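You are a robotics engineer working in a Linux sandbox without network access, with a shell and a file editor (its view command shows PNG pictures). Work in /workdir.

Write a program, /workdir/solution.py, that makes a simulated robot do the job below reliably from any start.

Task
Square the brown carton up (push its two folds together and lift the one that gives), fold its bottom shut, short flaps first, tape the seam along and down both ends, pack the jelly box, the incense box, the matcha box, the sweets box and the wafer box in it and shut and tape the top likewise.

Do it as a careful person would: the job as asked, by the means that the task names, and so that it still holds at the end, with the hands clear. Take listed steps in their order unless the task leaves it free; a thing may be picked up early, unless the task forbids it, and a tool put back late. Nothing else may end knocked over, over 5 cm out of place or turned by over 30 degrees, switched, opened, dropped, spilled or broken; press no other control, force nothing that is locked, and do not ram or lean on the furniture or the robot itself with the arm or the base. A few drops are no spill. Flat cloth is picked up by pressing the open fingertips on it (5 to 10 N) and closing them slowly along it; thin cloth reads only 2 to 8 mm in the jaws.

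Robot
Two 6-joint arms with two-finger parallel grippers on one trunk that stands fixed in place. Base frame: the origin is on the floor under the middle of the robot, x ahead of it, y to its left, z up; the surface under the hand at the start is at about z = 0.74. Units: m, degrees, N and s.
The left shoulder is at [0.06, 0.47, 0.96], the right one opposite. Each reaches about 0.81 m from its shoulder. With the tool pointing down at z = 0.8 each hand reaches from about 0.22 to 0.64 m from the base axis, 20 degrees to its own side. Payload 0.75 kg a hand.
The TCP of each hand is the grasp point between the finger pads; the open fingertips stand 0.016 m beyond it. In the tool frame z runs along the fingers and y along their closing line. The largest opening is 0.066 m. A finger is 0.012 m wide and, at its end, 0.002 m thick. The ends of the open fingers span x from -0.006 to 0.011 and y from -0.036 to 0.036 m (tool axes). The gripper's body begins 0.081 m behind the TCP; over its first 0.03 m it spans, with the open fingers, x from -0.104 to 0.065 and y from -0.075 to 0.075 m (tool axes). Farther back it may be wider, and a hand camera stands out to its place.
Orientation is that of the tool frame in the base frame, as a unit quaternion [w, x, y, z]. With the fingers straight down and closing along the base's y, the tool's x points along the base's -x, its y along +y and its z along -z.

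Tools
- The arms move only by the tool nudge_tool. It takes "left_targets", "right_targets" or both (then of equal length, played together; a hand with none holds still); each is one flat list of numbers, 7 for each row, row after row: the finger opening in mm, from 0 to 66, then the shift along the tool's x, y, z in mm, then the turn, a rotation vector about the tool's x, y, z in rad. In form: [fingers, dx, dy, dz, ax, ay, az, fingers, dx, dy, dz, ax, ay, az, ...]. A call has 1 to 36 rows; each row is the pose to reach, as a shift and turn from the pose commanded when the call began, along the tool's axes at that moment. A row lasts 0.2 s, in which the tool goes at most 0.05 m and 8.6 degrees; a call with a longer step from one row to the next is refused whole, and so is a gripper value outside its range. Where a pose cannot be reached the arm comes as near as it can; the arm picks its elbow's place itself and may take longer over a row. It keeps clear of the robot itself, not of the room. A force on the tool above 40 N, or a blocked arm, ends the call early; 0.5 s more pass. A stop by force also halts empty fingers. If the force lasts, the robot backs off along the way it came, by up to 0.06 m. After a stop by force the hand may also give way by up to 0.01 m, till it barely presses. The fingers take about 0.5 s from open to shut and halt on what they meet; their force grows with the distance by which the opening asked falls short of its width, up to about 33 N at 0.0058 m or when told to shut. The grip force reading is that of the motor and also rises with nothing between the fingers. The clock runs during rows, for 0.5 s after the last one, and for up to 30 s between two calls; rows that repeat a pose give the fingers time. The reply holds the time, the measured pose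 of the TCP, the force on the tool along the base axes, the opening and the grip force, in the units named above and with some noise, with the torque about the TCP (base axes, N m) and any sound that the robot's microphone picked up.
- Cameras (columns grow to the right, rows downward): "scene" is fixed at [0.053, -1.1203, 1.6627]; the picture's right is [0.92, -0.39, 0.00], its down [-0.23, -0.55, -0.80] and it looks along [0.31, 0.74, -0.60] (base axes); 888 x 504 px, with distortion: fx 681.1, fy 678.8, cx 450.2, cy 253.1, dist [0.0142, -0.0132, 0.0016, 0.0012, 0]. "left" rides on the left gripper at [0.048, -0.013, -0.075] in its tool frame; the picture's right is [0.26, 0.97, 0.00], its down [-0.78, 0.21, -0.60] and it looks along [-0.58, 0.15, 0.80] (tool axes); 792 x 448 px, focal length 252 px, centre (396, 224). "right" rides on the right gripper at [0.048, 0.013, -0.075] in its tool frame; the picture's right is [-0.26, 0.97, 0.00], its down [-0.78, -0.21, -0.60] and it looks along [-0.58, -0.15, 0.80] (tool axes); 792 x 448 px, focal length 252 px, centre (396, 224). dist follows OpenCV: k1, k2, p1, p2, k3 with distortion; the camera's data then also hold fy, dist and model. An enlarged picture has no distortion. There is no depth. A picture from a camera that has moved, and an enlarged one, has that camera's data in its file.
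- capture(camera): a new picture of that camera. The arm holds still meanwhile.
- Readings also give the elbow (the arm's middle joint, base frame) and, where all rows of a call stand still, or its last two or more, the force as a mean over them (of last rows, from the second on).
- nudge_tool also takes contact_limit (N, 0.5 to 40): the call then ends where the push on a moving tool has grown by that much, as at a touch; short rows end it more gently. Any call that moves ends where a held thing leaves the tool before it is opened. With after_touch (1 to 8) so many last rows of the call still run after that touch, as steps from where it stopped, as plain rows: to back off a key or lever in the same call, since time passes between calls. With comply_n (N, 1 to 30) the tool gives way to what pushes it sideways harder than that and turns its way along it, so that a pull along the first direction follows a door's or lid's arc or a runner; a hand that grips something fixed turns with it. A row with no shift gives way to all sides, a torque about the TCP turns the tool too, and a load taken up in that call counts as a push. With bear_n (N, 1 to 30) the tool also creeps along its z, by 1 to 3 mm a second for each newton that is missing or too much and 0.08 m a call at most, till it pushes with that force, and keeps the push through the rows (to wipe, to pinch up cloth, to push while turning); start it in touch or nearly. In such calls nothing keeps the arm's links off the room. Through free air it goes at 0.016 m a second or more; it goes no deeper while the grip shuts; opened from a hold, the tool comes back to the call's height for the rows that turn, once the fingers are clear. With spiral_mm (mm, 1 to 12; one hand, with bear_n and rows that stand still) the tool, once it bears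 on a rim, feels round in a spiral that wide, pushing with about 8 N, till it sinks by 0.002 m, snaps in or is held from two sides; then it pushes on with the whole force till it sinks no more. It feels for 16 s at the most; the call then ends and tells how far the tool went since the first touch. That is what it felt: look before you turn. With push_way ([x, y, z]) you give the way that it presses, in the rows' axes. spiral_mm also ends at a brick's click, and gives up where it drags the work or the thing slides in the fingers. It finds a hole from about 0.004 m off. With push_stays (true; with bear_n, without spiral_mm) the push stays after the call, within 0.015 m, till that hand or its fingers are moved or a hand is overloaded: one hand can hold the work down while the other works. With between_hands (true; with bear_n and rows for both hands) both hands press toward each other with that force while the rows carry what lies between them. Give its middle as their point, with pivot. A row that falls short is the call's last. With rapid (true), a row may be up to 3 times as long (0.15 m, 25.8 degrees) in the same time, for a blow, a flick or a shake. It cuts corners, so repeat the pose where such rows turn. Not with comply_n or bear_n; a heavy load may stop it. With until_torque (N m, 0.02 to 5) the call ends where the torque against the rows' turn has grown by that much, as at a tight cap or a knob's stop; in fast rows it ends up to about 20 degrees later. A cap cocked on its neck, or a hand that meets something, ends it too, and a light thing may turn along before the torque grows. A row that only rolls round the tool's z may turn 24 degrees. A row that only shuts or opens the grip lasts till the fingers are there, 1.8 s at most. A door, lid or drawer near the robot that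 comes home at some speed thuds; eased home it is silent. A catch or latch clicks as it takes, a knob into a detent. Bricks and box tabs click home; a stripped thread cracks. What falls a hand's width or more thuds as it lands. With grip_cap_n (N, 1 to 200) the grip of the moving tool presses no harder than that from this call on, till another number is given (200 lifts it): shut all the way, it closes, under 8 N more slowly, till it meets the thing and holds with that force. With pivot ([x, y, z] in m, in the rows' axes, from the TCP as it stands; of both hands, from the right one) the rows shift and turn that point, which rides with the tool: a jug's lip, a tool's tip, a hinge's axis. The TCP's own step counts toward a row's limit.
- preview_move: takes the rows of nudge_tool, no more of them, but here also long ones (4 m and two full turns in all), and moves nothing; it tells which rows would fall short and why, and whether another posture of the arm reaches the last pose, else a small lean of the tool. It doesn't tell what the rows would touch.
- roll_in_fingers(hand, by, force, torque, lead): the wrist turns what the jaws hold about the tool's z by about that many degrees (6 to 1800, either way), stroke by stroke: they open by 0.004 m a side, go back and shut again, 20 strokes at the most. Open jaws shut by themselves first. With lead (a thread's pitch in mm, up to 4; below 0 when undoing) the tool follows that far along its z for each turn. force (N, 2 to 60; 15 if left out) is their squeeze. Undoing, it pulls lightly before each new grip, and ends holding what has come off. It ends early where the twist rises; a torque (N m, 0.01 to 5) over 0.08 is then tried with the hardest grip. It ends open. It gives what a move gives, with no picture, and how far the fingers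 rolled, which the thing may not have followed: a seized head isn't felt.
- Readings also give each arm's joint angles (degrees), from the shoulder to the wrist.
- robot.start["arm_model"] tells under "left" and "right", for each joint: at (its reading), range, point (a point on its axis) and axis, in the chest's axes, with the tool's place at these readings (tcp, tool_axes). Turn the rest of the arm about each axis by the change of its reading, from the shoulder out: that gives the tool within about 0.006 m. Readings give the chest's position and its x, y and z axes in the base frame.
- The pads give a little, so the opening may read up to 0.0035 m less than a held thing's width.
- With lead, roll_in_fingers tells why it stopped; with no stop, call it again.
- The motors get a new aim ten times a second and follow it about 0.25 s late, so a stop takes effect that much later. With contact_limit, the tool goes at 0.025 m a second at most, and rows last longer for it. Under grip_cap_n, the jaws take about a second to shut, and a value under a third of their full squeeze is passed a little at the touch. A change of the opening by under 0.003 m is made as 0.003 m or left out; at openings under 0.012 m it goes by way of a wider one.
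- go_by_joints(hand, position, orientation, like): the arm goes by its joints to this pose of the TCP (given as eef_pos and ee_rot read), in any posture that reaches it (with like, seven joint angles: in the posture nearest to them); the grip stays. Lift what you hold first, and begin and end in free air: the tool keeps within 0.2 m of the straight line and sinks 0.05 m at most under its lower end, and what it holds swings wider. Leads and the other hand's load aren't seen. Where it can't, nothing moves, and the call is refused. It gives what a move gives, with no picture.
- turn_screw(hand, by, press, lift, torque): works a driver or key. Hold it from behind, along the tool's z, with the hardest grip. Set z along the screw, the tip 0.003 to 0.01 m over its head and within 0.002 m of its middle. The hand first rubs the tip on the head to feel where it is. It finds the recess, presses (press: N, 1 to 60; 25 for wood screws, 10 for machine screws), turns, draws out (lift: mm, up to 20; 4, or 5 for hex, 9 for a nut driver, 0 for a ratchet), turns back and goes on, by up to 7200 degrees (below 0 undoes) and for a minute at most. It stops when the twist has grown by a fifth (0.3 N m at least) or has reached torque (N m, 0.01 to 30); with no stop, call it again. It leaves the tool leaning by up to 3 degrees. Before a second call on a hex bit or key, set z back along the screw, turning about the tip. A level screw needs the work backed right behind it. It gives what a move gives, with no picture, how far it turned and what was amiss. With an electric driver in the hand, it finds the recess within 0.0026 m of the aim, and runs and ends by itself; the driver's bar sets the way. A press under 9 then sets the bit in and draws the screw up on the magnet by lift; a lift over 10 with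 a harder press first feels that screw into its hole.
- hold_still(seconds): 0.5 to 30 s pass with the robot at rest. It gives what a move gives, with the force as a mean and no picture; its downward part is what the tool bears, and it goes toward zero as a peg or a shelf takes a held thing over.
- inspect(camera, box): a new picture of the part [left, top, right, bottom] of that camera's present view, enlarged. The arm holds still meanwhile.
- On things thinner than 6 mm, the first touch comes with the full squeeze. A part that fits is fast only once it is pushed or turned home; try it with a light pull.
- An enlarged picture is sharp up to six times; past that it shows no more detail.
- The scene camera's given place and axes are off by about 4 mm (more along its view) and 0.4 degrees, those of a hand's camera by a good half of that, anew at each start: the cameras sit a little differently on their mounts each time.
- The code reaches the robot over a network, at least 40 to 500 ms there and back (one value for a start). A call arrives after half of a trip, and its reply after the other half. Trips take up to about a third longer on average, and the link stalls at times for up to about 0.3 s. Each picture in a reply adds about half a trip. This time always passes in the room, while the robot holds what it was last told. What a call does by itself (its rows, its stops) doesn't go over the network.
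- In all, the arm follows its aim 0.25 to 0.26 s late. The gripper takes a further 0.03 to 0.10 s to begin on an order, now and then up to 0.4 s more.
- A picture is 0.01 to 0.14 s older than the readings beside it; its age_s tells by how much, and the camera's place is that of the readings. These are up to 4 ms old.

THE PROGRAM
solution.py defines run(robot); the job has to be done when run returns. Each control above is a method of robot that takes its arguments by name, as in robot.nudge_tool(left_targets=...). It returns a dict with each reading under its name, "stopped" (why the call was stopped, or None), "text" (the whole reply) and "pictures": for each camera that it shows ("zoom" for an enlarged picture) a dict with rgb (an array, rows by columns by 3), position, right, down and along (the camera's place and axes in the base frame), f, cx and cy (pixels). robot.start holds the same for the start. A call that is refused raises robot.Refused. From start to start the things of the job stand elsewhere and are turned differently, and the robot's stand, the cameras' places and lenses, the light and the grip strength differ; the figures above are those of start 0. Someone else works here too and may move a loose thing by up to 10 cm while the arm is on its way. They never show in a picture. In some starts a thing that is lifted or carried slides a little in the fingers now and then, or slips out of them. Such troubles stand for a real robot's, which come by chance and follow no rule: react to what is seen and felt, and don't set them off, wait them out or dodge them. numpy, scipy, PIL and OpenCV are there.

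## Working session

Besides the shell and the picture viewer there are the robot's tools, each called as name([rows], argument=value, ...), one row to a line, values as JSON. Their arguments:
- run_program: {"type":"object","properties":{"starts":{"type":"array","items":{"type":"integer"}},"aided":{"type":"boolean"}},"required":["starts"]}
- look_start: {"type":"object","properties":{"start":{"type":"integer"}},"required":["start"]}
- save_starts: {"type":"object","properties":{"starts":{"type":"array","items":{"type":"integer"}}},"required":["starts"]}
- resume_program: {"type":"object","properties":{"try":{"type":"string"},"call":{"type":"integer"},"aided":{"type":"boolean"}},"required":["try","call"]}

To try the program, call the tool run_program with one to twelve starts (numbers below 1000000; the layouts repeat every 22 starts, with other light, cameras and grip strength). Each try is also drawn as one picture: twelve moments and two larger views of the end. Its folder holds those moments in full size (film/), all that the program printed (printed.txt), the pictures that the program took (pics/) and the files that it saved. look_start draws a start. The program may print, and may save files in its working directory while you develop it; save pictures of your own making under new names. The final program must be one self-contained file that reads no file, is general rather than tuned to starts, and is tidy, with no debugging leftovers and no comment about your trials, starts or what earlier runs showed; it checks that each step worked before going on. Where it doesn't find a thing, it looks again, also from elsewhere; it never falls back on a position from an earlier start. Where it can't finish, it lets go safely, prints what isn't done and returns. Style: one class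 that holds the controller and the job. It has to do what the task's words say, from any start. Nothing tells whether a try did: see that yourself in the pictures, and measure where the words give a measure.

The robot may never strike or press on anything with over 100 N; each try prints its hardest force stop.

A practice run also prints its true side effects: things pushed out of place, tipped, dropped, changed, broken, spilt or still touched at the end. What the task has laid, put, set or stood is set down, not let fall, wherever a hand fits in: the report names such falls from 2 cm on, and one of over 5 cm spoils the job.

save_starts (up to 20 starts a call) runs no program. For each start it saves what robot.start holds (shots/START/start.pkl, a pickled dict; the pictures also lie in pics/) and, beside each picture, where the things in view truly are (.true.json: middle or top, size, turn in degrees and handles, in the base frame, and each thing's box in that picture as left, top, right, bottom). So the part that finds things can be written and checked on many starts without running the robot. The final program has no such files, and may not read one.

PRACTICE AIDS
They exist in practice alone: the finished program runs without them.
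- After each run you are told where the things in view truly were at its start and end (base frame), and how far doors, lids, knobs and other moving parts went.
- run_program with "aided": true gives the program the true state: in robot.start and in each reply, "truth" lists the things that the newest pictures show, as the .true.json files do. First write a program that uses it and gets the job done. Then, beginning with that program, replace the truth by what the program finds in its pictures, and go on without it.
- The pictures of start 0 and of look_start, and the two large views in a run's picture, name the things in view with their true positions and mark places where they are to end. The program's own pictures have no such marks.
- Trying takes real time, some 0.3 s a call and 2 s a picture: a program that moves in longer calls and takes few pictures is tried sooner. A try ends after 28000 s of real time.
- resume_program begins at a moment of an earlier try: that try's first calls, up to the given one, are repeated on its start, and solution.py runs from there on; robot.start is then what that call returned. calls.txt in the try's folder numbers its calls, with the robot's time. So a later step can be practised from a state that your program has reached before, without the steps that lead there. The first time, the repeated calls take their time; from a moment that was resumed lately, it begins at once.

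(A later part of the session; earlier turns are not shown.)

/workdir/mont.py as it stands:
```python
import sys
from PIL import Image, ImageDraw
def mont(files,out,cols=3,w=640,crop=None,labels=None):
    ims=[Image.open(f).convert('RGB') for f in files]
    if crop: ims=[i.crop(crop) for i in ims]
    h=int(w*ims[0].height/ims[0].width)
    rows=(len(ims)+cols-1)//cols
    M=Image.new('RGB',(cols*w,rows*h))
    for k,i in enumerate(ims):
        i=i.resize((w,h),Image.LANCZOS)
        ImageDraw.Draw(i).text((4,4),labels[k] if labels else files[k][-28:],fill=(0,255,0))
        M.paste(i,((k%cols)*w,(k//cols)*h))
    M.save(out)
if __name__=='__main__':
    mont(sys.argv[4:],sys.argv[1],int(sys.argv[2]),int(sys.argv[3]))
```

View /workdir/v/a.png

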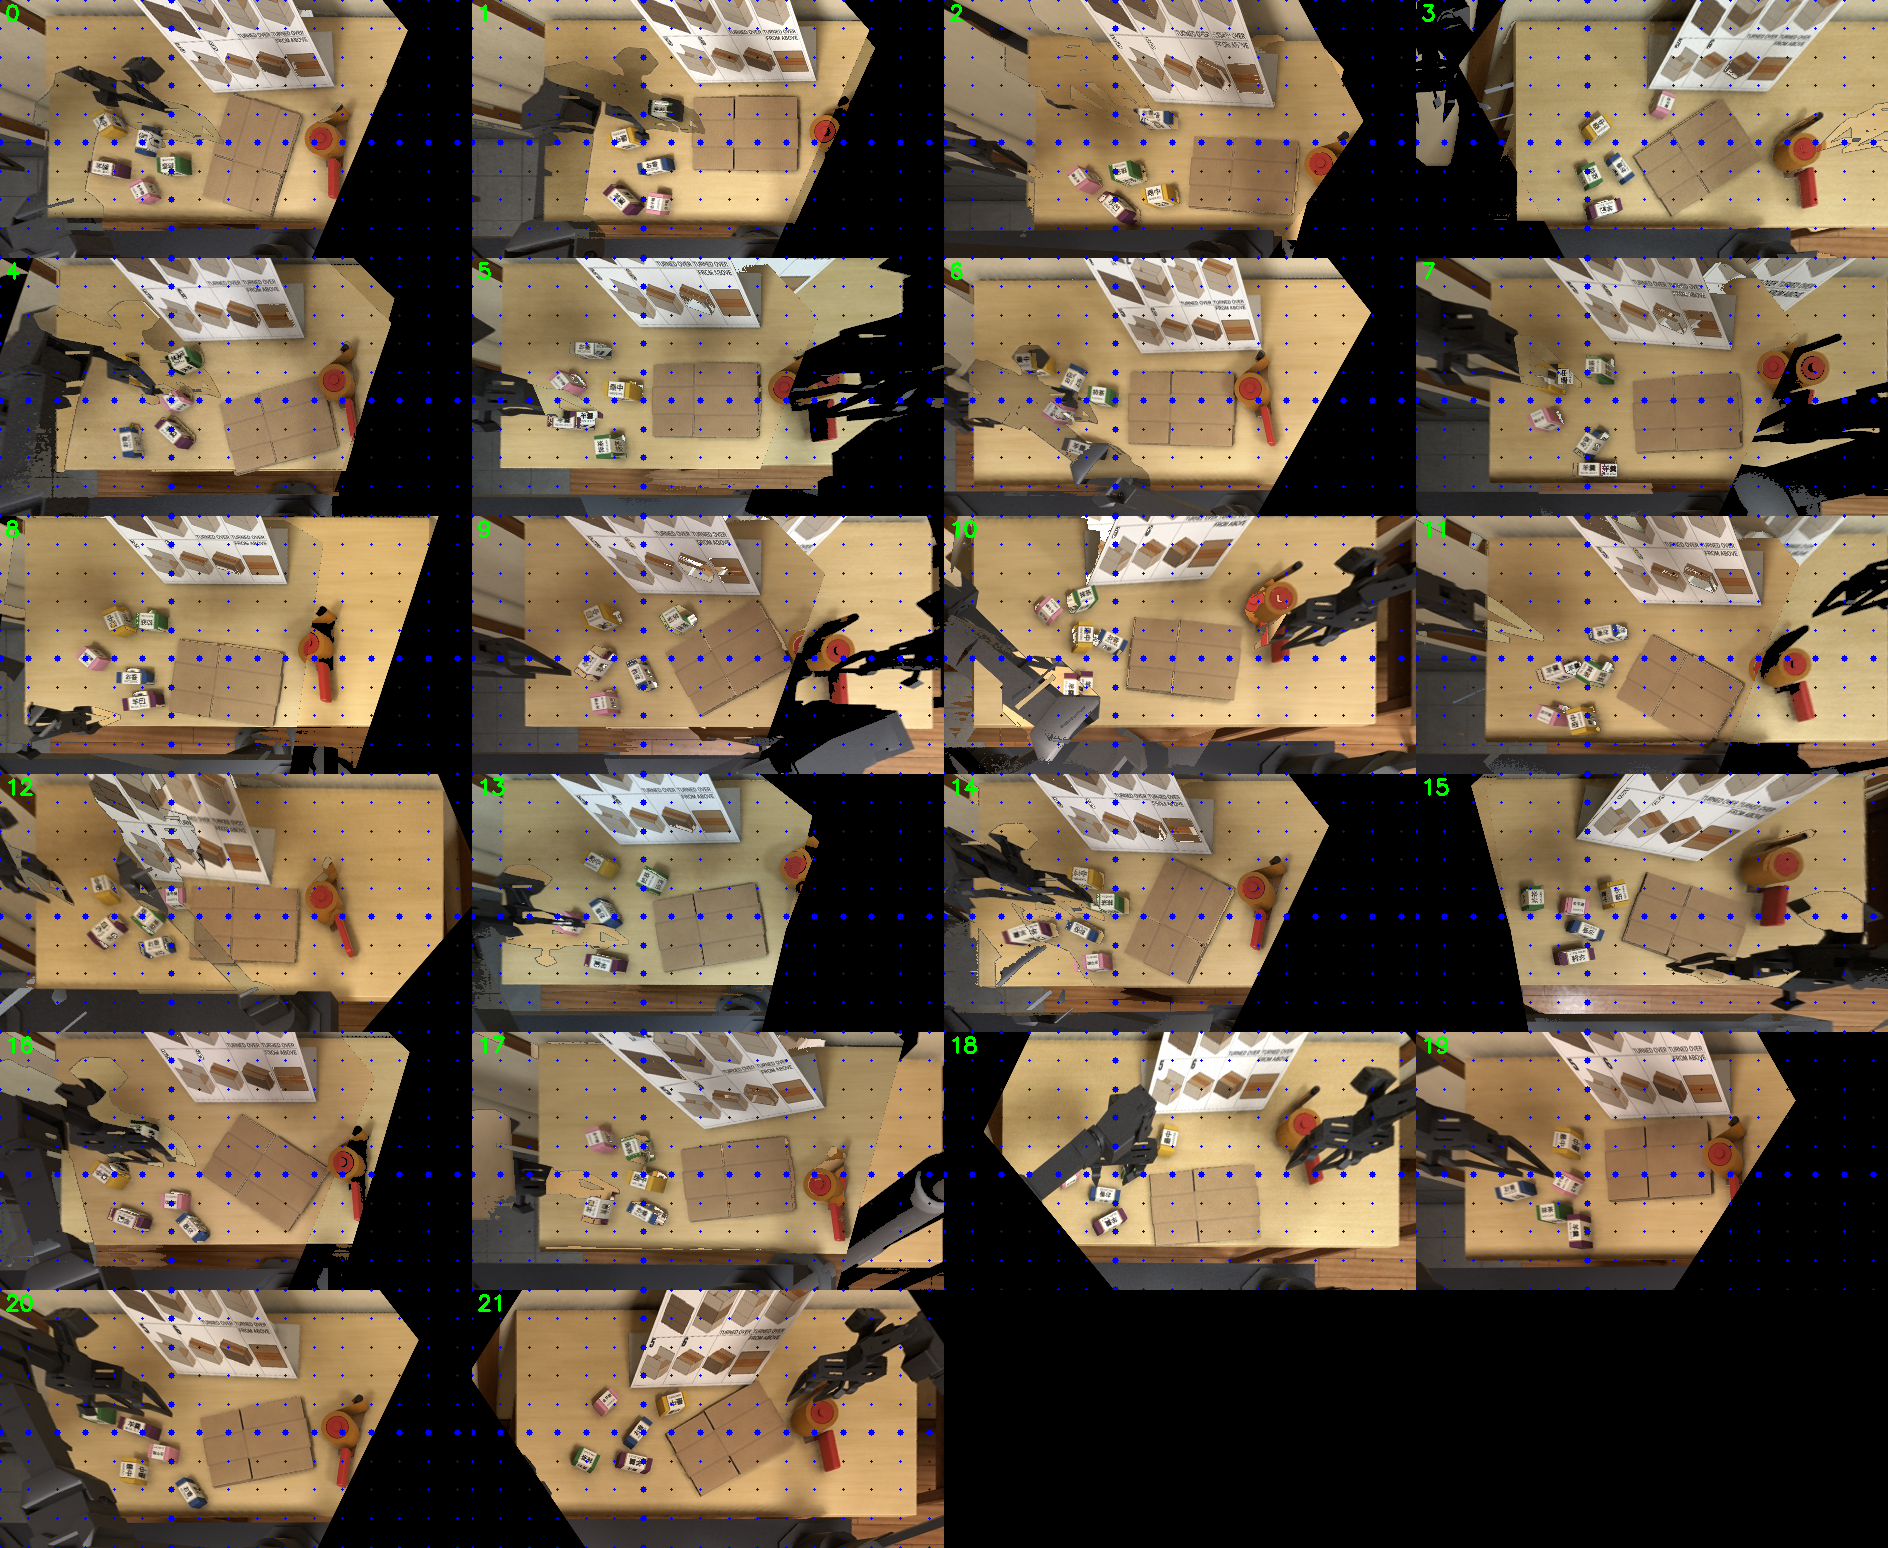

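```bash
cd /workdir; cat > dev.py <<'E'
import numpy as np, cv2, json, time
from scipy.spatial.transform import Rotation as Rot
from PIL import Image
np.set_printoptions(precision=4,suppress=True,linewidth=170)
A=lambda *a: np.array(a if len(a)>1 else a[0],float)
def unit(v): v=np.asarray(v,float); return v/np.linalg.norm(v)
def Rx(d): return Rot.from_euler('x',d,degrees=True).as_matrix()
def Ry(d): return Rot.from_euler('y',d,degrees=True).as_matrix()
def Rz(d): return Rot.from_euler('z',d,degrees=True).as_matrix()
def Rax(ax,d): return Rot.from_rotvec(unit(ax)*np.radians(d)).as_matrix()
def q2R(q): return Rot.from_quat([q[1],q[2],q[3],q[0]]).as_matrix()
def R2q(R): x,y,z,w=Rot.from_matrix(R).as_quat(); return [w,x,y,z]
def rv(R): return Rot.from_matrix(R).as_rotvec()
def frame(z,y=None,x=None):
    z=unit(z)
    if y is not None:
        y=A(y); y=unit(y-z*(y@z)); x=np.cross(y,z)
    else:
        x=A(x); x=unit(x-z*(x@z)); y=np.cross(z,x)
    return np.stack([x,y,z],1)
DOWN=frame([0,0,-1],[0,1,0])
SH={'left':A(0.06,0.47,0.96),'right':A(0.06,-0.47,0.96)}
SG={'left':-1,'right':1}
LO=A(-175,-104,2,-175,-105,-175);HI=A(175,70,178,175,126,175)
L1=np.hypot(0.0596,0.3);A1=np.degrees(np.arctan2(0.0596,0.3));L2=0.3;L3=0.1998
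def fk(h,q,allp=False):
    s=SG[h];R=Rz(s*q[0])@Ry(q[1]);e=SH[h]+R@A(0.0596,0,0.3)
    R=R@Ry(q[2]);w=e+R@A(0,0,L2);R=R@Rz(s*q[3])@Ry(q[4])@Rz(s*q[5]);p=w+R@A(0,0,L3)
    return (p,R,e,w) if allp else (p,R)
def ik_all(h,p,R):
    s=SG[h];w=A(p)-R[:,2]*L3-SH[h];r=np.hypot(w[0],w[1]);d=np.linalg.norm(w)
    c=(d*d-L1*L1-L2*L2)/(2*L1*L2)
    if abs(c)>1: return []
    b=np.degrees(np.arccos(c));q1=np.degrees(np.arctan2(w[1],w[0]))
    a=np.degrees(np.arctan2(r,w[2])-np.arctan2(L2*np.sin(np.radians(b)),L1+L2*np.cos(np.radians(b))))
    q2=a-A1;q3=b+A1
    M=(Rz(q1)@Ry(q2+q3)).T@R
    t=np.degrees(np.arccos(np.clip(M[2,2],-1,1)));f=np.degrees(np.arctan2(M[1,2],M[0,2]));g=np.degrees(np.arctan2(M[2,1],-M[2,0]))
    wr=lambda x:(x+180)%360-180
    return [A(s*q1,q2,q3,s*f,t,s*g),A(s*q1,q2,q3,wr(s*f+180),-t,wr(s*g+180))]
def ik(h,p,R,near=None):
    S=[q for q in ik_all(h,p,R) if np.all(q>=LO) and np.all(q<=HI)]
    if not S: return None
    near=A(0,0,90,0,80,0) if near is None else near
    return min(S,key=lambda q:np.abs(q-near)[3:].sum())
def project(p,X):
    d=np.asarray(X,float)-p['position']
    x=d@p['right'];y=d@p['down'];z=np.maximum(d@p['along'],1e-6)
    x=x/z;y=y/z
    if 'dist' in p:
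        k1,k2,p1,p2,k3=p['dist'];r2=np.minimum(x*x+y*y,1.5)
        s=1+k1*r2+k2*r2**2+k3*r2**3
        x,y=x*s+2*p1*x*y+p2*(r2+2*x*x),y*s+p1*(r2+2*y*y)+2*p2*x*y
    return np.stack([p['f']*x+p['cx'],p.get('fy',p['f'])*y+p['cy']],-1)
HANDS=('left','right')
class Dev:
    def __init__(s,robot):
        s.robot=robot;s.r=robot.start;s.T={};s.cmd={};s.op={};s.n=0
        s.take(s.r)
        if 'left_eef_pos' not in s.r: s.take(robot.hold_still(seconds=0.5))
        for h in HANDS:
            s.cmd[h]=s.pose(h);s.op[h]=66 if s.r[h+'_opening']>0.06 else 0
        s.scene=robot.start.get('pictures',{}).get('scene')
    def take(s,r):
        if 'left_eef_pos' in r: s.r=r
        s.Tnow={t['name'].replace('brown carton ',''):t for t in r.get('truth',[])}
        s.T.update(s.Tnow)
        for l in r['text'].split('\n'):
            if any(k in l.lower() for k in('sound','heard','stop','short')): print('   !',l[:300])
        return r
    def pose(s,h): return A(s.r[h+'_eef_pos']),q2R(s.r[h+'_ee_rot'])
    def q(s,h): return np.delete(A(s.r[h+'_joint angles']),2)
    def F(s,h): return A(s.r[h+'_ft_force'])
    def rows(s,h,way,v,w):
        p0,R0=s.cmd[h];o=s.op[h];out=[]
        for x in way:
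            p1=p0 if x[0] is None else A(x[0]);R1=R0 if len(x)<2 or x[1] is None else x[1]
            if len(x)>2 and x[2] is not None: o=x[2]
            out.append((p0,R0,p1,R1,o,max(1,np.linalg.norm(p1-p0)/(v*0.2),np.degrees(np.linalg.norm(rv(R0.T@R1)))/(w*0.2))))
            p0,R0=p1,R1
        return out
    def move(s,left=None,right=None,v=0.15,w=35,hold=0,**kw):
        ways={h:s.rows(h,x,v,w) for h,x in(('left',left),('right',right)) if x is not None}
        N=[int(np.ceil(max(ways[h][k][5] for h in ways)-1e-6)) for k in range(len(next(iter(ways.values()))))]
        seq={h:[] for h in ways}
        for h in ways:
            for (p0,R0,p1,R1,o,_),n in zip(ways[h],N):
                d=rv(R0.T@R1)
                seq[h]+=[(p0+(p1-p0)*k/n,R0@Rot.from_rotvec(d*k/n).as_matrix(),o) for k in range(1,n+1)]
            seq[h]+=[seq[h][-1]]*hold
        for k in range(0,sum(N)+hold,36):
            args={}
            for h in ways:
                p0,R0=s.cmd[h];fl=[]
                for p,R,o in seq[h][k:k+36]: fl+=[float(o),*map(float,R0.T@(p-p0)*1000),*map(float,rv(R0.T@R))]
                args[h+'_targets']=fl
            r=s.take(s.robot.nudge_tool(**args,**kw))
            for h in ways:
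                p,R,o=seq[h][k:k+36][-1];s.op[h]=o
                s.cmd[h]=s.pose(h) if r['stopped'] or 'bear_n' in kw or 'comply_n' in kw else (p,R)
            if r['stopped']:
                print('   STOPPED',r['stopped']);return False
        return True
    def go(s,h,p=None,R=None,o=None,**kw): return s.move(**{h:[(p,R,o)]},**kw)
    def rel(s,h,d,**kw): return s.go(h,s.cmd[h][0]+A(d),**kw)
    def fix(s,h,p,R=None,n=2,tol=0.0015):
        for _ in range(n):
            pm,Rm=s.pose(h);e=A(p)-pm
            if np.linalg.norm(e)<tol: break
            s.go(h,s.cmd[h][0]+e,None if R is None else R@Rm.T@s.cmd[h][1],hold=1)
    def grip(s,h,o,**kw): return s.go(h,None,None,o,hold=2,**kw)
    def joints(s,h,p,R,like=None):
        kw={} if like is None else dict(like=[float(x) for x in np.insert(like,2,0)])
        r=s.take(s.robot.go_by_joints(hand=h,position=[float(x) for x in p],orientation=[float(x) for x in R2q(R)],**kw))
        s.cmd[h]=(A(p),R) if not r['stopped'] else s.pose(h)
        if r['stopped']: print('   STOPPED',r['stopped'])
    def wait(s,t=0.5): s.take(s.robot.hold_still(seconds=t))
    def show(s,tag='',hs=HANDS):
        for h in hs:
            p,R=s.pose(h);print(f"{tag} t={s.r['clock']:.0f} {h[0]} p={p} e={(p-s.cmd[h][0])*1000} F={s.F(h)} o={s.r[h+'_opening']*1000:.1f} q={s.q(h).round()}".replace('  ',' '))
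    def pic(s,name,cam='scene',box=None):
        r=s.take(s.robot.capture(camera=cam) if box is None else s.robot.inspect(camera=cam,box=[int(b) for b in box]))
        p=r['pictures'][cam if box is None else 'zoom']
        if cam=='scene' and box is None: s.scene=p
        Image.fromarray(p['rgb']).save(f'p{s.n:02d}_{name}.png');s.n+=1
        return p
    def zoom(s,name,c,rad=0.25):
        if s.scene is None: s.scene=s.robot.capture(camera='scene')['pictures']['scene']
        u,v=project(s.scene,c);d=rad*s.scene['f']/np.linalg.norm(A(c)-s.scene['position'])
        dx=min(d*1.76,444);dy=dx/1.762;u=np.clip(u,dx,888-dx);v=np.clip(v,dy,504-dy)
        return s.pic(name,'scene',[u-dx,v-dy,u+dx,v+dy])
    def carton(s,tag=''):
        b=s.Tnow.get('brown carton',{})
        print(tag,'C',b.get('centre'),b.get('yaw'),b.get('tilt'),' '.join(f"{''.join(w[0] for w in n.split())}={t['now']:.0f}" for n,t in sorted(s.Tnow.items()) if 'now' in t))
E
cat > solution.py <<'E'
import sys;sys.path.insert(0,'/workdir')
from dev import *
def run(robot):
    d=Dev(robot)
    d.go('right',[0.3,-0.5,0.98],DOWN)
    d.pic('r','right')
    g=d.T['red tape gun'];print(g)
    c=A(g['centre'])
    d.zoom('gun',c,0.11)
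    for k,(off,R) in enumerate([((-0.08,0,0.16),Ry(30)@DOWN),((0,0.17,0.1),Rz(-90)@Ry(-10)@DOWN),((0,-0.17,0.1),Rz(90)@Ry(-10)@DOWN),((0.1,-0.1,0.1),Rz(110)@Ry(10)@DOWN),((0.1,0.1,0.1),Rz(-110)@Ry(10)@DOWN)]):
        print(ik('right',c+off,R))
        d.rel('right',[0,0,0.05])
        d.go('right',c+off+[0,0,0.05],R);d.go('right',c+off,R);d.show(hs=['right'])
        d.pic('g','right')
    print()
E
python3 -c "
from dev import *
print(fk('left',A(62.2,28.7,51.1,0,101,62.1)));print(ik('left',*fk('left',A(62.2,28.7,51.1,20,101,62.1))))"
```

```text
(array([0.288 , 0.0376, 1.0479]), array([[-1.    ,  0.0018, -0.0065],
       [ 0.0017,  0.9999,  0.0124],
       [ 0.0065,  0.0123, -0.9999]]))
[ 62.2  28.7  51.1  20.  101.   62.1]
```

run_program(starts=[14], aided=true)

```text
start 14: the program ran to its end; ended at 37 s after 23 calls; force stops 0; side effects: none; picture: runs/004_start14/film.png
truly, at the start (base frame, m): brown carton middle [0.42, -0.18, 0.742], turned -26.0 degrees; jelly box middle [0.441, 0.271, 0.756], turned 109.0 degrees; brown carton inside top [0.4, -0.22, 0.818], turned -26.0 degrees; incense box middle [0.447, 0.106, 0.754], turned 65.0 degrees; matcha box middle [0.539, 0.003, 0.759], turned 89.0 degrees; sweets box middle [0.338, 0.059, 0.756], turned 96.0 degrees; wafer box middle [0.629, 0.096, 0.758], turned -97.0 degrees; brown carton left bottom flap middle [0.351, -0.241, 0.748], turned to 0.0 degrees (shut 90.0, open 0.0); brown carton left wall middle [0.389, -0.165, 0.748], turned to 2.0 degrees (shut 90.0, open 0.0); brown carton front bottom flap middle [0.381, -0.26, 0.742], turned to 0.0 degrees (shut 90.0, open 0.0); brown carton left top flap middle [0.426, -0.089, 0.748], turned to 0.0 degrees (shut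 90.0, open 0.0); brown carton front top flap middle [0.459, -0.1, 0.742], turned to 0.0 degrees (shut 90.0, open 0.0); brown carton back bottom flap middle [0.516, -0.326, 0.751], turned to 0.0 degrees (shut 90.0, open 0.0); brown carton back wall middle [0.555, -0.246, 0.751], turned to 178.0 degrees (shut 90.0, open 0.0); brown carton right bottom flap middle [0.549, -0.338, 0.744], turned to -0.0 degrees (shut 90.0, open 0.0); brown carton back top flap middle [0.594, -0.166, 0.751], turned to 0.0 degrees (shut 90.0, open 0.0)
truly, at the end (base frame, m): brown carton middle [0.42, -0.18, 0.742], turned -26.0 degrees; jelly box middle [0.441, 0.271, 0.756], turned 109.0 degrees; brown carton inside top [0.4, -0.22, 0.818], turned -26.0 degrees; incense box middle [0.447, 0.106, 0.754], turned 65.0 degrees; matcha box middle [0.539, 0.003, 0.759], turned 89.0 degrees; sweets box middle [0.338, 0.059, 0.756], turned 96.0 degrees; wafer box middle [0.629, 0.096, 0.758], turned -97.0 degrees; red tape gun middle [0.534, -0.502, 0.769], turned -10.0 degrees; brown carton right bottom flap middle [0.549, -0.338, 0.744], turned to -0.0 degrees (shut 90.0, open 0.0); brown carton back bottom flap middle [0.516, -0.326, 0.751], turned to 0.0 degrees (shut 90.0, open 0.0); brown carton right wall middle [0.586, -0.262, 0.744], turned to 2.0 degrees (shut 90.0, open 0.0); brown carton back wall middle [0.555, -0.246, 0.751], turned to 178.0 degrees (shut 90.0, open 0.0); brown carton right top flap middle [0.624, -0.185, 0.744], turned to -0.0 degrees (shut 90.0, open 0.0); brown carton left top flap middle [0.426, -0.089, 0.748], turned to 0.0 degrees (shut 90.0, open 0.0); brown carton back top flap middle [0.594, -0.166, 0.751], turned to 0.0 degrees (shut 90.0, open 0.0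); brown carton front top flap middle [0.459, -0.1, 0.742], turned to 0.0 degrees (shut 90.0, open 0.0)
truly, parts that move: brown carton left bottom flap turns from 90 (shut) to 0 (open) degrees: 0 at the start, 0 to 0 on the way, 0 at the end; brown carton left wall turns from 90 (shut) to 0 (open) degrees: 2 at the start, 2 to 2 on the way, 2 at the end; brown carton front bottom flap turns from 90 (shut) to 0 (open) degrees: 0 at the start, 0 to 0 on the way, 0 at the end; brown carton left top flap turns from 90 (shut) to 0 (open) degrees: 0 at the start, 0 to 0 on the way, 0 at the end; brown carton front top flap turns from 90 (shut) to 0 (open) degrees: 0 at the start, 0 to 0 on the way, 0 at the end; brown carton back bottom flap turns from 90 (shut) to 0 (open) degrees: 0 at the start, 0 to 0 on the way, 0 at the end; brown carton back wall turns from 90 (shut) to 0 (open) degrees: 178 at the start, 178 to 178 on the way, 178 at the end; brown carton right bottom flap turns from 90 (shut) to 0 (open) degrees: -0 at the start, -0 to -0 on the way, -0 at the end
{'name': 'red tape gun', 'centre': [0.534, -0.502, 0.769], 'size': [0.307, 0.125, 0.058], 'yaw': -10.0, 'tilt': 0, 'foot_top_z': [0.74, 0.798], 'handles': [[0.439, -0.502, 0.769]]}
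[ -3.707   31.2926  74.8422  -1.9077 103.806   -3.6669]
 t=9 r p=[ 0.4547 -0.5014 0.9321] e=[0.7 0.6 3.1] F=[ 3. -0.3 5.3] o=66.1 q=[ -4. 31. 75. -1. 104. -4.]
[ 20.0185  35.5588  74.6498  -9.7986  73.4766 113.1142]
 t=16 r p=[ 0.5346 -0.3302 0.8754] e=[0.6 1.8 6.4] F=[3.9 1.2 4.2] o=66.1 q=[ 20. 35. 74. -9. 74. 113.]
[ -26.5355   40.8455   65.0566    9.1142   78.7422 -118.6816]
 t=25 r p=[ 0.5349 -0.6693 0.8712] e=[0.9 2.7 2.2] F=[ 4.4 -2.6 4.8] o=66.1 q=[ -26.  41.  65.  10.  80. -119.]
[ -10.0275   51.8175   44.4667   -8.8158   78.8037 -118.6841]
 t=30 r p=[ 0.6328 -0.5996 0.8724] e=[-1.2 2.4 3.4] F=[ 5.5 -1.5 4.2] o=66.1 q=[ -10.  51.  45.  -8.  79. -119.]
[  3.6031  49.3866  49.1007   9.3752  77.6363 111.902 ]
   ! right hand out of reach, approached as far as the arm can: row 10 (row 10: joint 6 at its end (1 is at the shoulder); short by 0.009 m and 8.0 degrees)
 t=36 r p=[ 0.6355 -0.5093 0.8722] e=[  1.5 -107.3  3.2] F=[ 5.7 -0.4 4.5] o=66.1 q=[ -4.  44.  60.  -0.  67. -173.]
```

```bash
cd /workdir; cat > vw <<'E'
#!/usr/bin/env python3
# vw [cols] [w] [pattern]: montage of the last run's saved pictures -> v/a.png
import sys,glob,os
from mont import mont
r=os.environ.get('R')
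r=glob.glob(f'/workdir/runs/{r}_*')[0] if r else sorted(glob.glob('/workdir/runs/*'),key=lambda x:int(os.path.basename(x).split('_')[0]))[-1]
pats=sys.argv[3:] or ['p[0-9]*.png']
f=[x for p in pats for x in sorted(glob.glob(r+'/'+p))]
mont(f,'/workdir/v/a.png',int(sys.argv[1]),int(sys.argv[2]));print(r,len(f))
E
chmod +x vw; ./vw 2 792 'p0[1-6]*'
```

```text
/workdir/runs/004_start14 6
```

View /workdir/v/a.png

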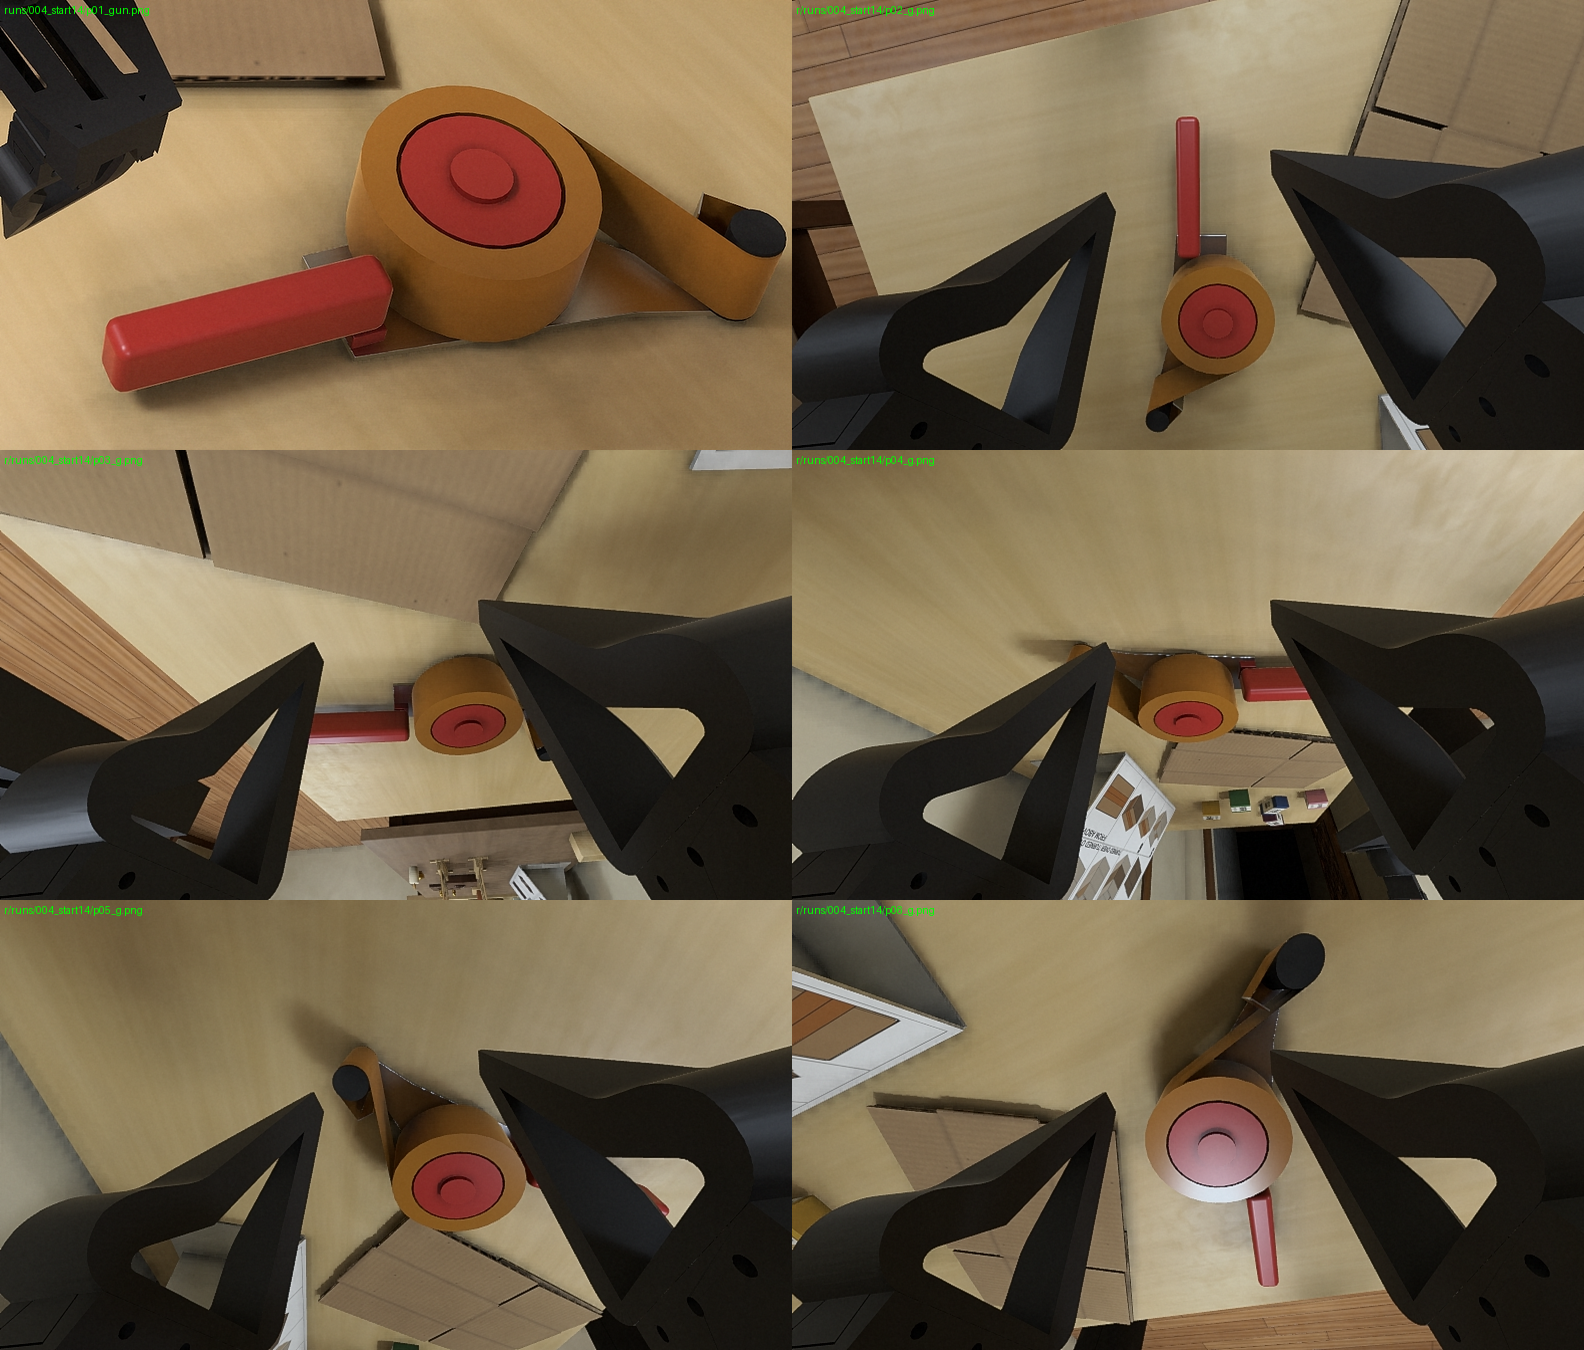

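```bash
cd /workdir; cat > solution.py <<'E'
import sys;sys.path.insert(0,'/workdir')
from dev import *
import pickle
def run(robot):
    d=Dev(robot)
    d.go('right',[0.3,-0.5,0.98],DOWN)
    c=A(0.534,-0.502,0.769);nose=c+Rz(-10)@A(0.14,-0.035,0)
    P=[]
    P.append(d.zoom('nose',nose,0.05))
    for k,(off,R) in enumerate([((-0.1,0,0.12),Ry(36)@DOWN),((-0.0,0,0.10),Ry(30)@DOWN),((0,0.14,0.05),Rz(-90)@Ry(0)@DOWN),((0.06,0.06,0.07),Rz(-135)@Ry(10)@DOWN),((-0.06,0.1,0.07),Rz(-60)@Ry(10)@DOWN)]):
        print(ik('right',nose+off,R))
        d.rel('right',[0,0,0.03])
        d.go('right',nose+off+[0,0,0.03],R);d.go('right',nose+off,R);d.show(hs=['right'])
        p=d.pic('g','right');P.append(p)
        u,v=project(p,nose)
        P.append(d.pic('z','right',[u-120,max(v-68,0),u+120,v+68]))
    pickle.dump(P,open('P.pkl','wb'))
    print()
E
```

```text
(no output)
```

run_program(starts=[14])

```text
start 14: the program ran to its end; ended at 34 s after 27 calls; force stops 0; side effects: none; picture: runs/005_start14/film.png
truly, at the start (base frame, m): brown carton middle [0.42, -0.18, 0.742], turned -26.0 degrees; jelly box middle [0.441, 0.271, 0.756], turned 109.0 degrees; brown carton inside top [0.4, -0.22, 0.818], turned -26.0 degrees; incense box middle [0.447, 0.106, 0.754], turned 65.0 degrees; matcha box middle [0.539, 0.003, 0.759], turned 89.0 degrees; sweets box middle [0.338, 0.059, 0.756], turned 96.0 degrees; wafer box middle [0.629, 0.096, 0.758], turned -97.0 degrees; brown carton left bottom flap middle [0.351, -0.241, 0.748], turned to 0.0 degrees (shut 90.0, open 0.0); brown carton left wall middle [0.389, -0.165, 0.748], turned to 2.0 degrees (shut 90.0, open 0.0); brown carton front bottom flap middle [0.381, -0.26, 0.742],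 turned to 0.0 degrees (shut 90.0, open 0.0); brown carton left top flap middle [0.426, -0.089, 0.748], turned to 0.0 degrees (shut 90.0, open 0.0); brown carton front top flap middle [0.459, -0.1, 0.742], turned to 0.0 degrees (shut 90.0, open 0.0); brown carton back bottom flap middle [0.516, -0.326, 0.751], turned to 0.0 degrees (shut 90.0, open 0.0); brown carton back wall middle [0.555, -0.246, 0.751], turned to 178.0 degrees (shut 90.0, open 0.0); brown carton right bottom flap middle [0.549, -0.338, 0.744], turned to -0.0 degrees (shut 90.0, open 0.0); brown carton back top flap middle [0.594, -0.166, 0.751], turned to 0.0 degrees (shut 90.0, open 0.0)
truly, at the end (base frame, m): brown carton middle [0.42, -0.18, 0.742], turned -26.0 degrees; jelly box middle [0.441, 0.271, 0.756], turned 109.0 degrees; brown carton inside top [0.4, -0.22, 0.818], turned -26.0 degrees; incense box middle [0.447, 0.106, 0.754], turned 65.0 degrees; matcha box middle [0.539, 0.003, 0.759], turned 89.0 degrees; sweets box middle [0.338, 0.059, 0.756], turned 96.0 degrees; wafer box middle [0.629, 0.096, 0.758], turned -97.0 degrees; red tape gun middle [0.534, -0.502, 0.769], turned -10.0 degrees; brown carton back bottom flap middle [0.516, -0.326, 0.751], turned to 0.0 degrees (shut 90.0, open 0.0); brown carton right bottom flap middle [0.549, -0.338, 0.744], turned to -0.0 degrees (shut 90.0, open 0.0); brown carton front bottom flap middle [0.381, -0.26, 0.742], turned to 0.0 degrees (shut 90.0, open 0.0); brown carton back wall middle [0.555, -0.246, 0.751], turned to 178.0 degrees (shut 90.0, open 0.0); brown carton left bottom flap middle [0.351, -0.241, 0.748], turned to 0.0 degrees (shut 90.0, open 0.0); brown carton left wall middle [0.389, -0.165, 0.748], turned to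 2.0 degrees (shut 90.0, open 0.0); brown carton back top flap middle [0.594, -0.166, 0.751], turned to 0.0 degrees (shut 90.0, open 0.0); brown carton left top flap middle [0.426, -0.089, 0.748], turned to 0.0 degrees (shut 90.0, open 0.0)
truly, parts that move: brown carton left bottom flap turns from 90 (shut) to 0 (open) degrees: 0 at the start, 0 to 0 on the way, 0 at the end; brown carton left wall turns from 90 (shut) to 0 (open) degrees: 2 at the start, 2 to 2 on the way, 2 at the end; brown carton front bottom flap turns from 90 (shut) to 0 (open) degrees: 0 at the start, 0 to 0 on the way, 0 at the end; brown carton left top flap turns from 90 (shut) to 0 (open) degrees: 0 at the start, 0 to 0 on the way, 0 at the end; brown carton front top flap turns from 90 (shut) to 0 (open) degrees: 0 at the start, 0 to 0 on the way, 0 at the end; brown carton back bottom flap turns from 90 (shut) to 0 (open) degrees: 0 at the start, 0 to 0 on the way, 0 at the end; brown carton back wall turns from 90 (shut) to 0 (open) degrees: 178 at the start, 178 to 178 on the way, 178 at the end; brown carton right bottom flap turns from 90 (shut) to 0 (open) degrees: -0 at the start, -0 to -0 on the way, -0 at the end
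None
   ! right hand out of reach, approached as far as the arm can: row 9 (row 9: joint 5 at its end (1 is at the shoulder); short by 0.008 m and 1.0 degrees)
 t=8 r p=[ 0.5352 -0.5517 0.9019] e=[-30.5954  9.079  12.9  ] F=[ 5.8 -1.6 4.8] o=66.1 q=[ -8. 57. 33. -4. 121. -10.]
None
   ! right hand out of reach, approached as far as the arm can: row 1 (row 1: joint 5 at its end (1 is at the shoulder); short by 0.025 m and 1.0 degrees)
 t=13 r p=[ 0.5324 -0.5515 0.8909] e=[-133.3954  9.279  21.9  ] F=[18.6 -2.5 1.8] o=66.1 q=[ -8. 57. 35. -4. 120. -10.]
None
 t=20 r p=[ 0.5327 -0.4114 0.8552] e=[-133.0954  9.379  36.2  ] F=[2.3 0. 4.5] o=66.1 q=[ 7. 32. 84. 1. 65. 96.]
None
 t=26 r p=[ 0.5909 -0.4909 0.8717] e=[-134.8954  9.879  32.7  ] F=[ 3.9 -0.9 5.2] o=66.1 q=[ -5. 37. 72.  9. 66. 126.]
[-2.1179 51.1092 51.6384  8.5271 82.6888 56.3927]
 t=32 r p=[ 0.4725 -0.4515 0.8755] e=[-133.2954  9.279  36.5  ] F=[ 3.6 -0.8 5. ] o=66.1 q=[-2. 22. 96. 10. 68. 54.]
```

```bash
cd /workdir; ./vw 2 792 'p00*' 'p*_z.png'
```

```text
/workdir/runs/005_start14 6
```

View /workdir/v/a.png

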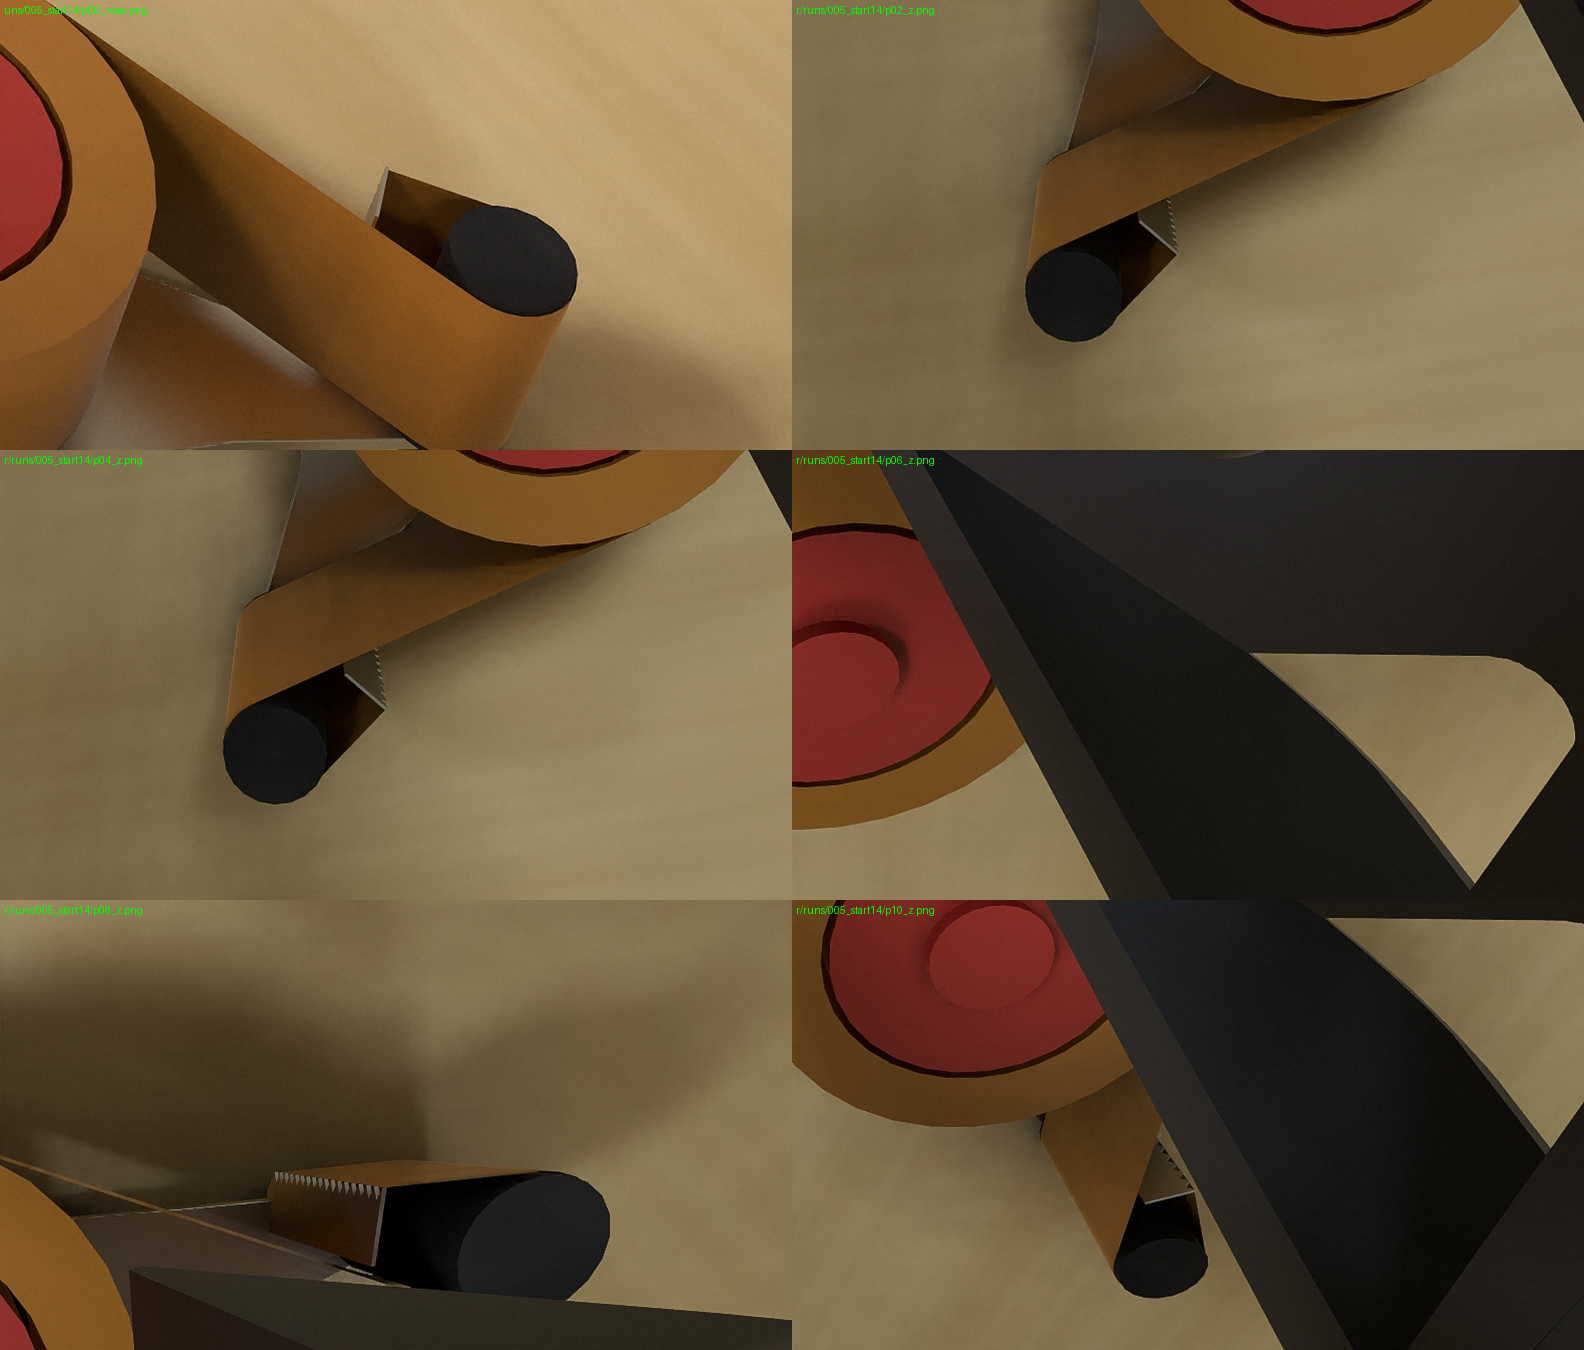

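```bash
cd /workdir; python3 - <<'E'
from dev import *
import glob,pickle
def load(f):
    p={k:(np.array(v) if isinstance(v,list) else v) for k,v in json.load(open(f[:-4]+'.json')).items()};p['rgb']=np.array(Image.open(f).convert('RGB'));return p
f=sorted(glob.glob('runs/004_start14/pics/*zoom.png'))[0];p=load(f)
out=[]
for z in (0.794,0.784,0.742):
    res=0.00025
    X,Y=np.meshgrid(np.arange(-0.18,0.18,res),np.arange(0.08,-0.08,-res))
    W=np.stack([X,Y,0*X],-1)@Rz(-10).T+[0.534,-0.502,z]
    uv=project(p,W).astype(np.float32);im=cv2.remap(p['rgb'],uv[...,0],uv[...,1],cv2.INTER_CUBIC)
    for x in range(-17,18):
        for y in range(-7,8):
            cv2.circle(im,(int((x/100+0.18)/res),int((0.08-y/100)/res)),3 if x%5==0 and y%5==0 else 1,(0,255,255) if x or y else (0,0,255),-1)
    out.append(im)
Image.fromarray(np.vstack(out[:2])).save('v/a.png')
E
```

```text
(no output)
```

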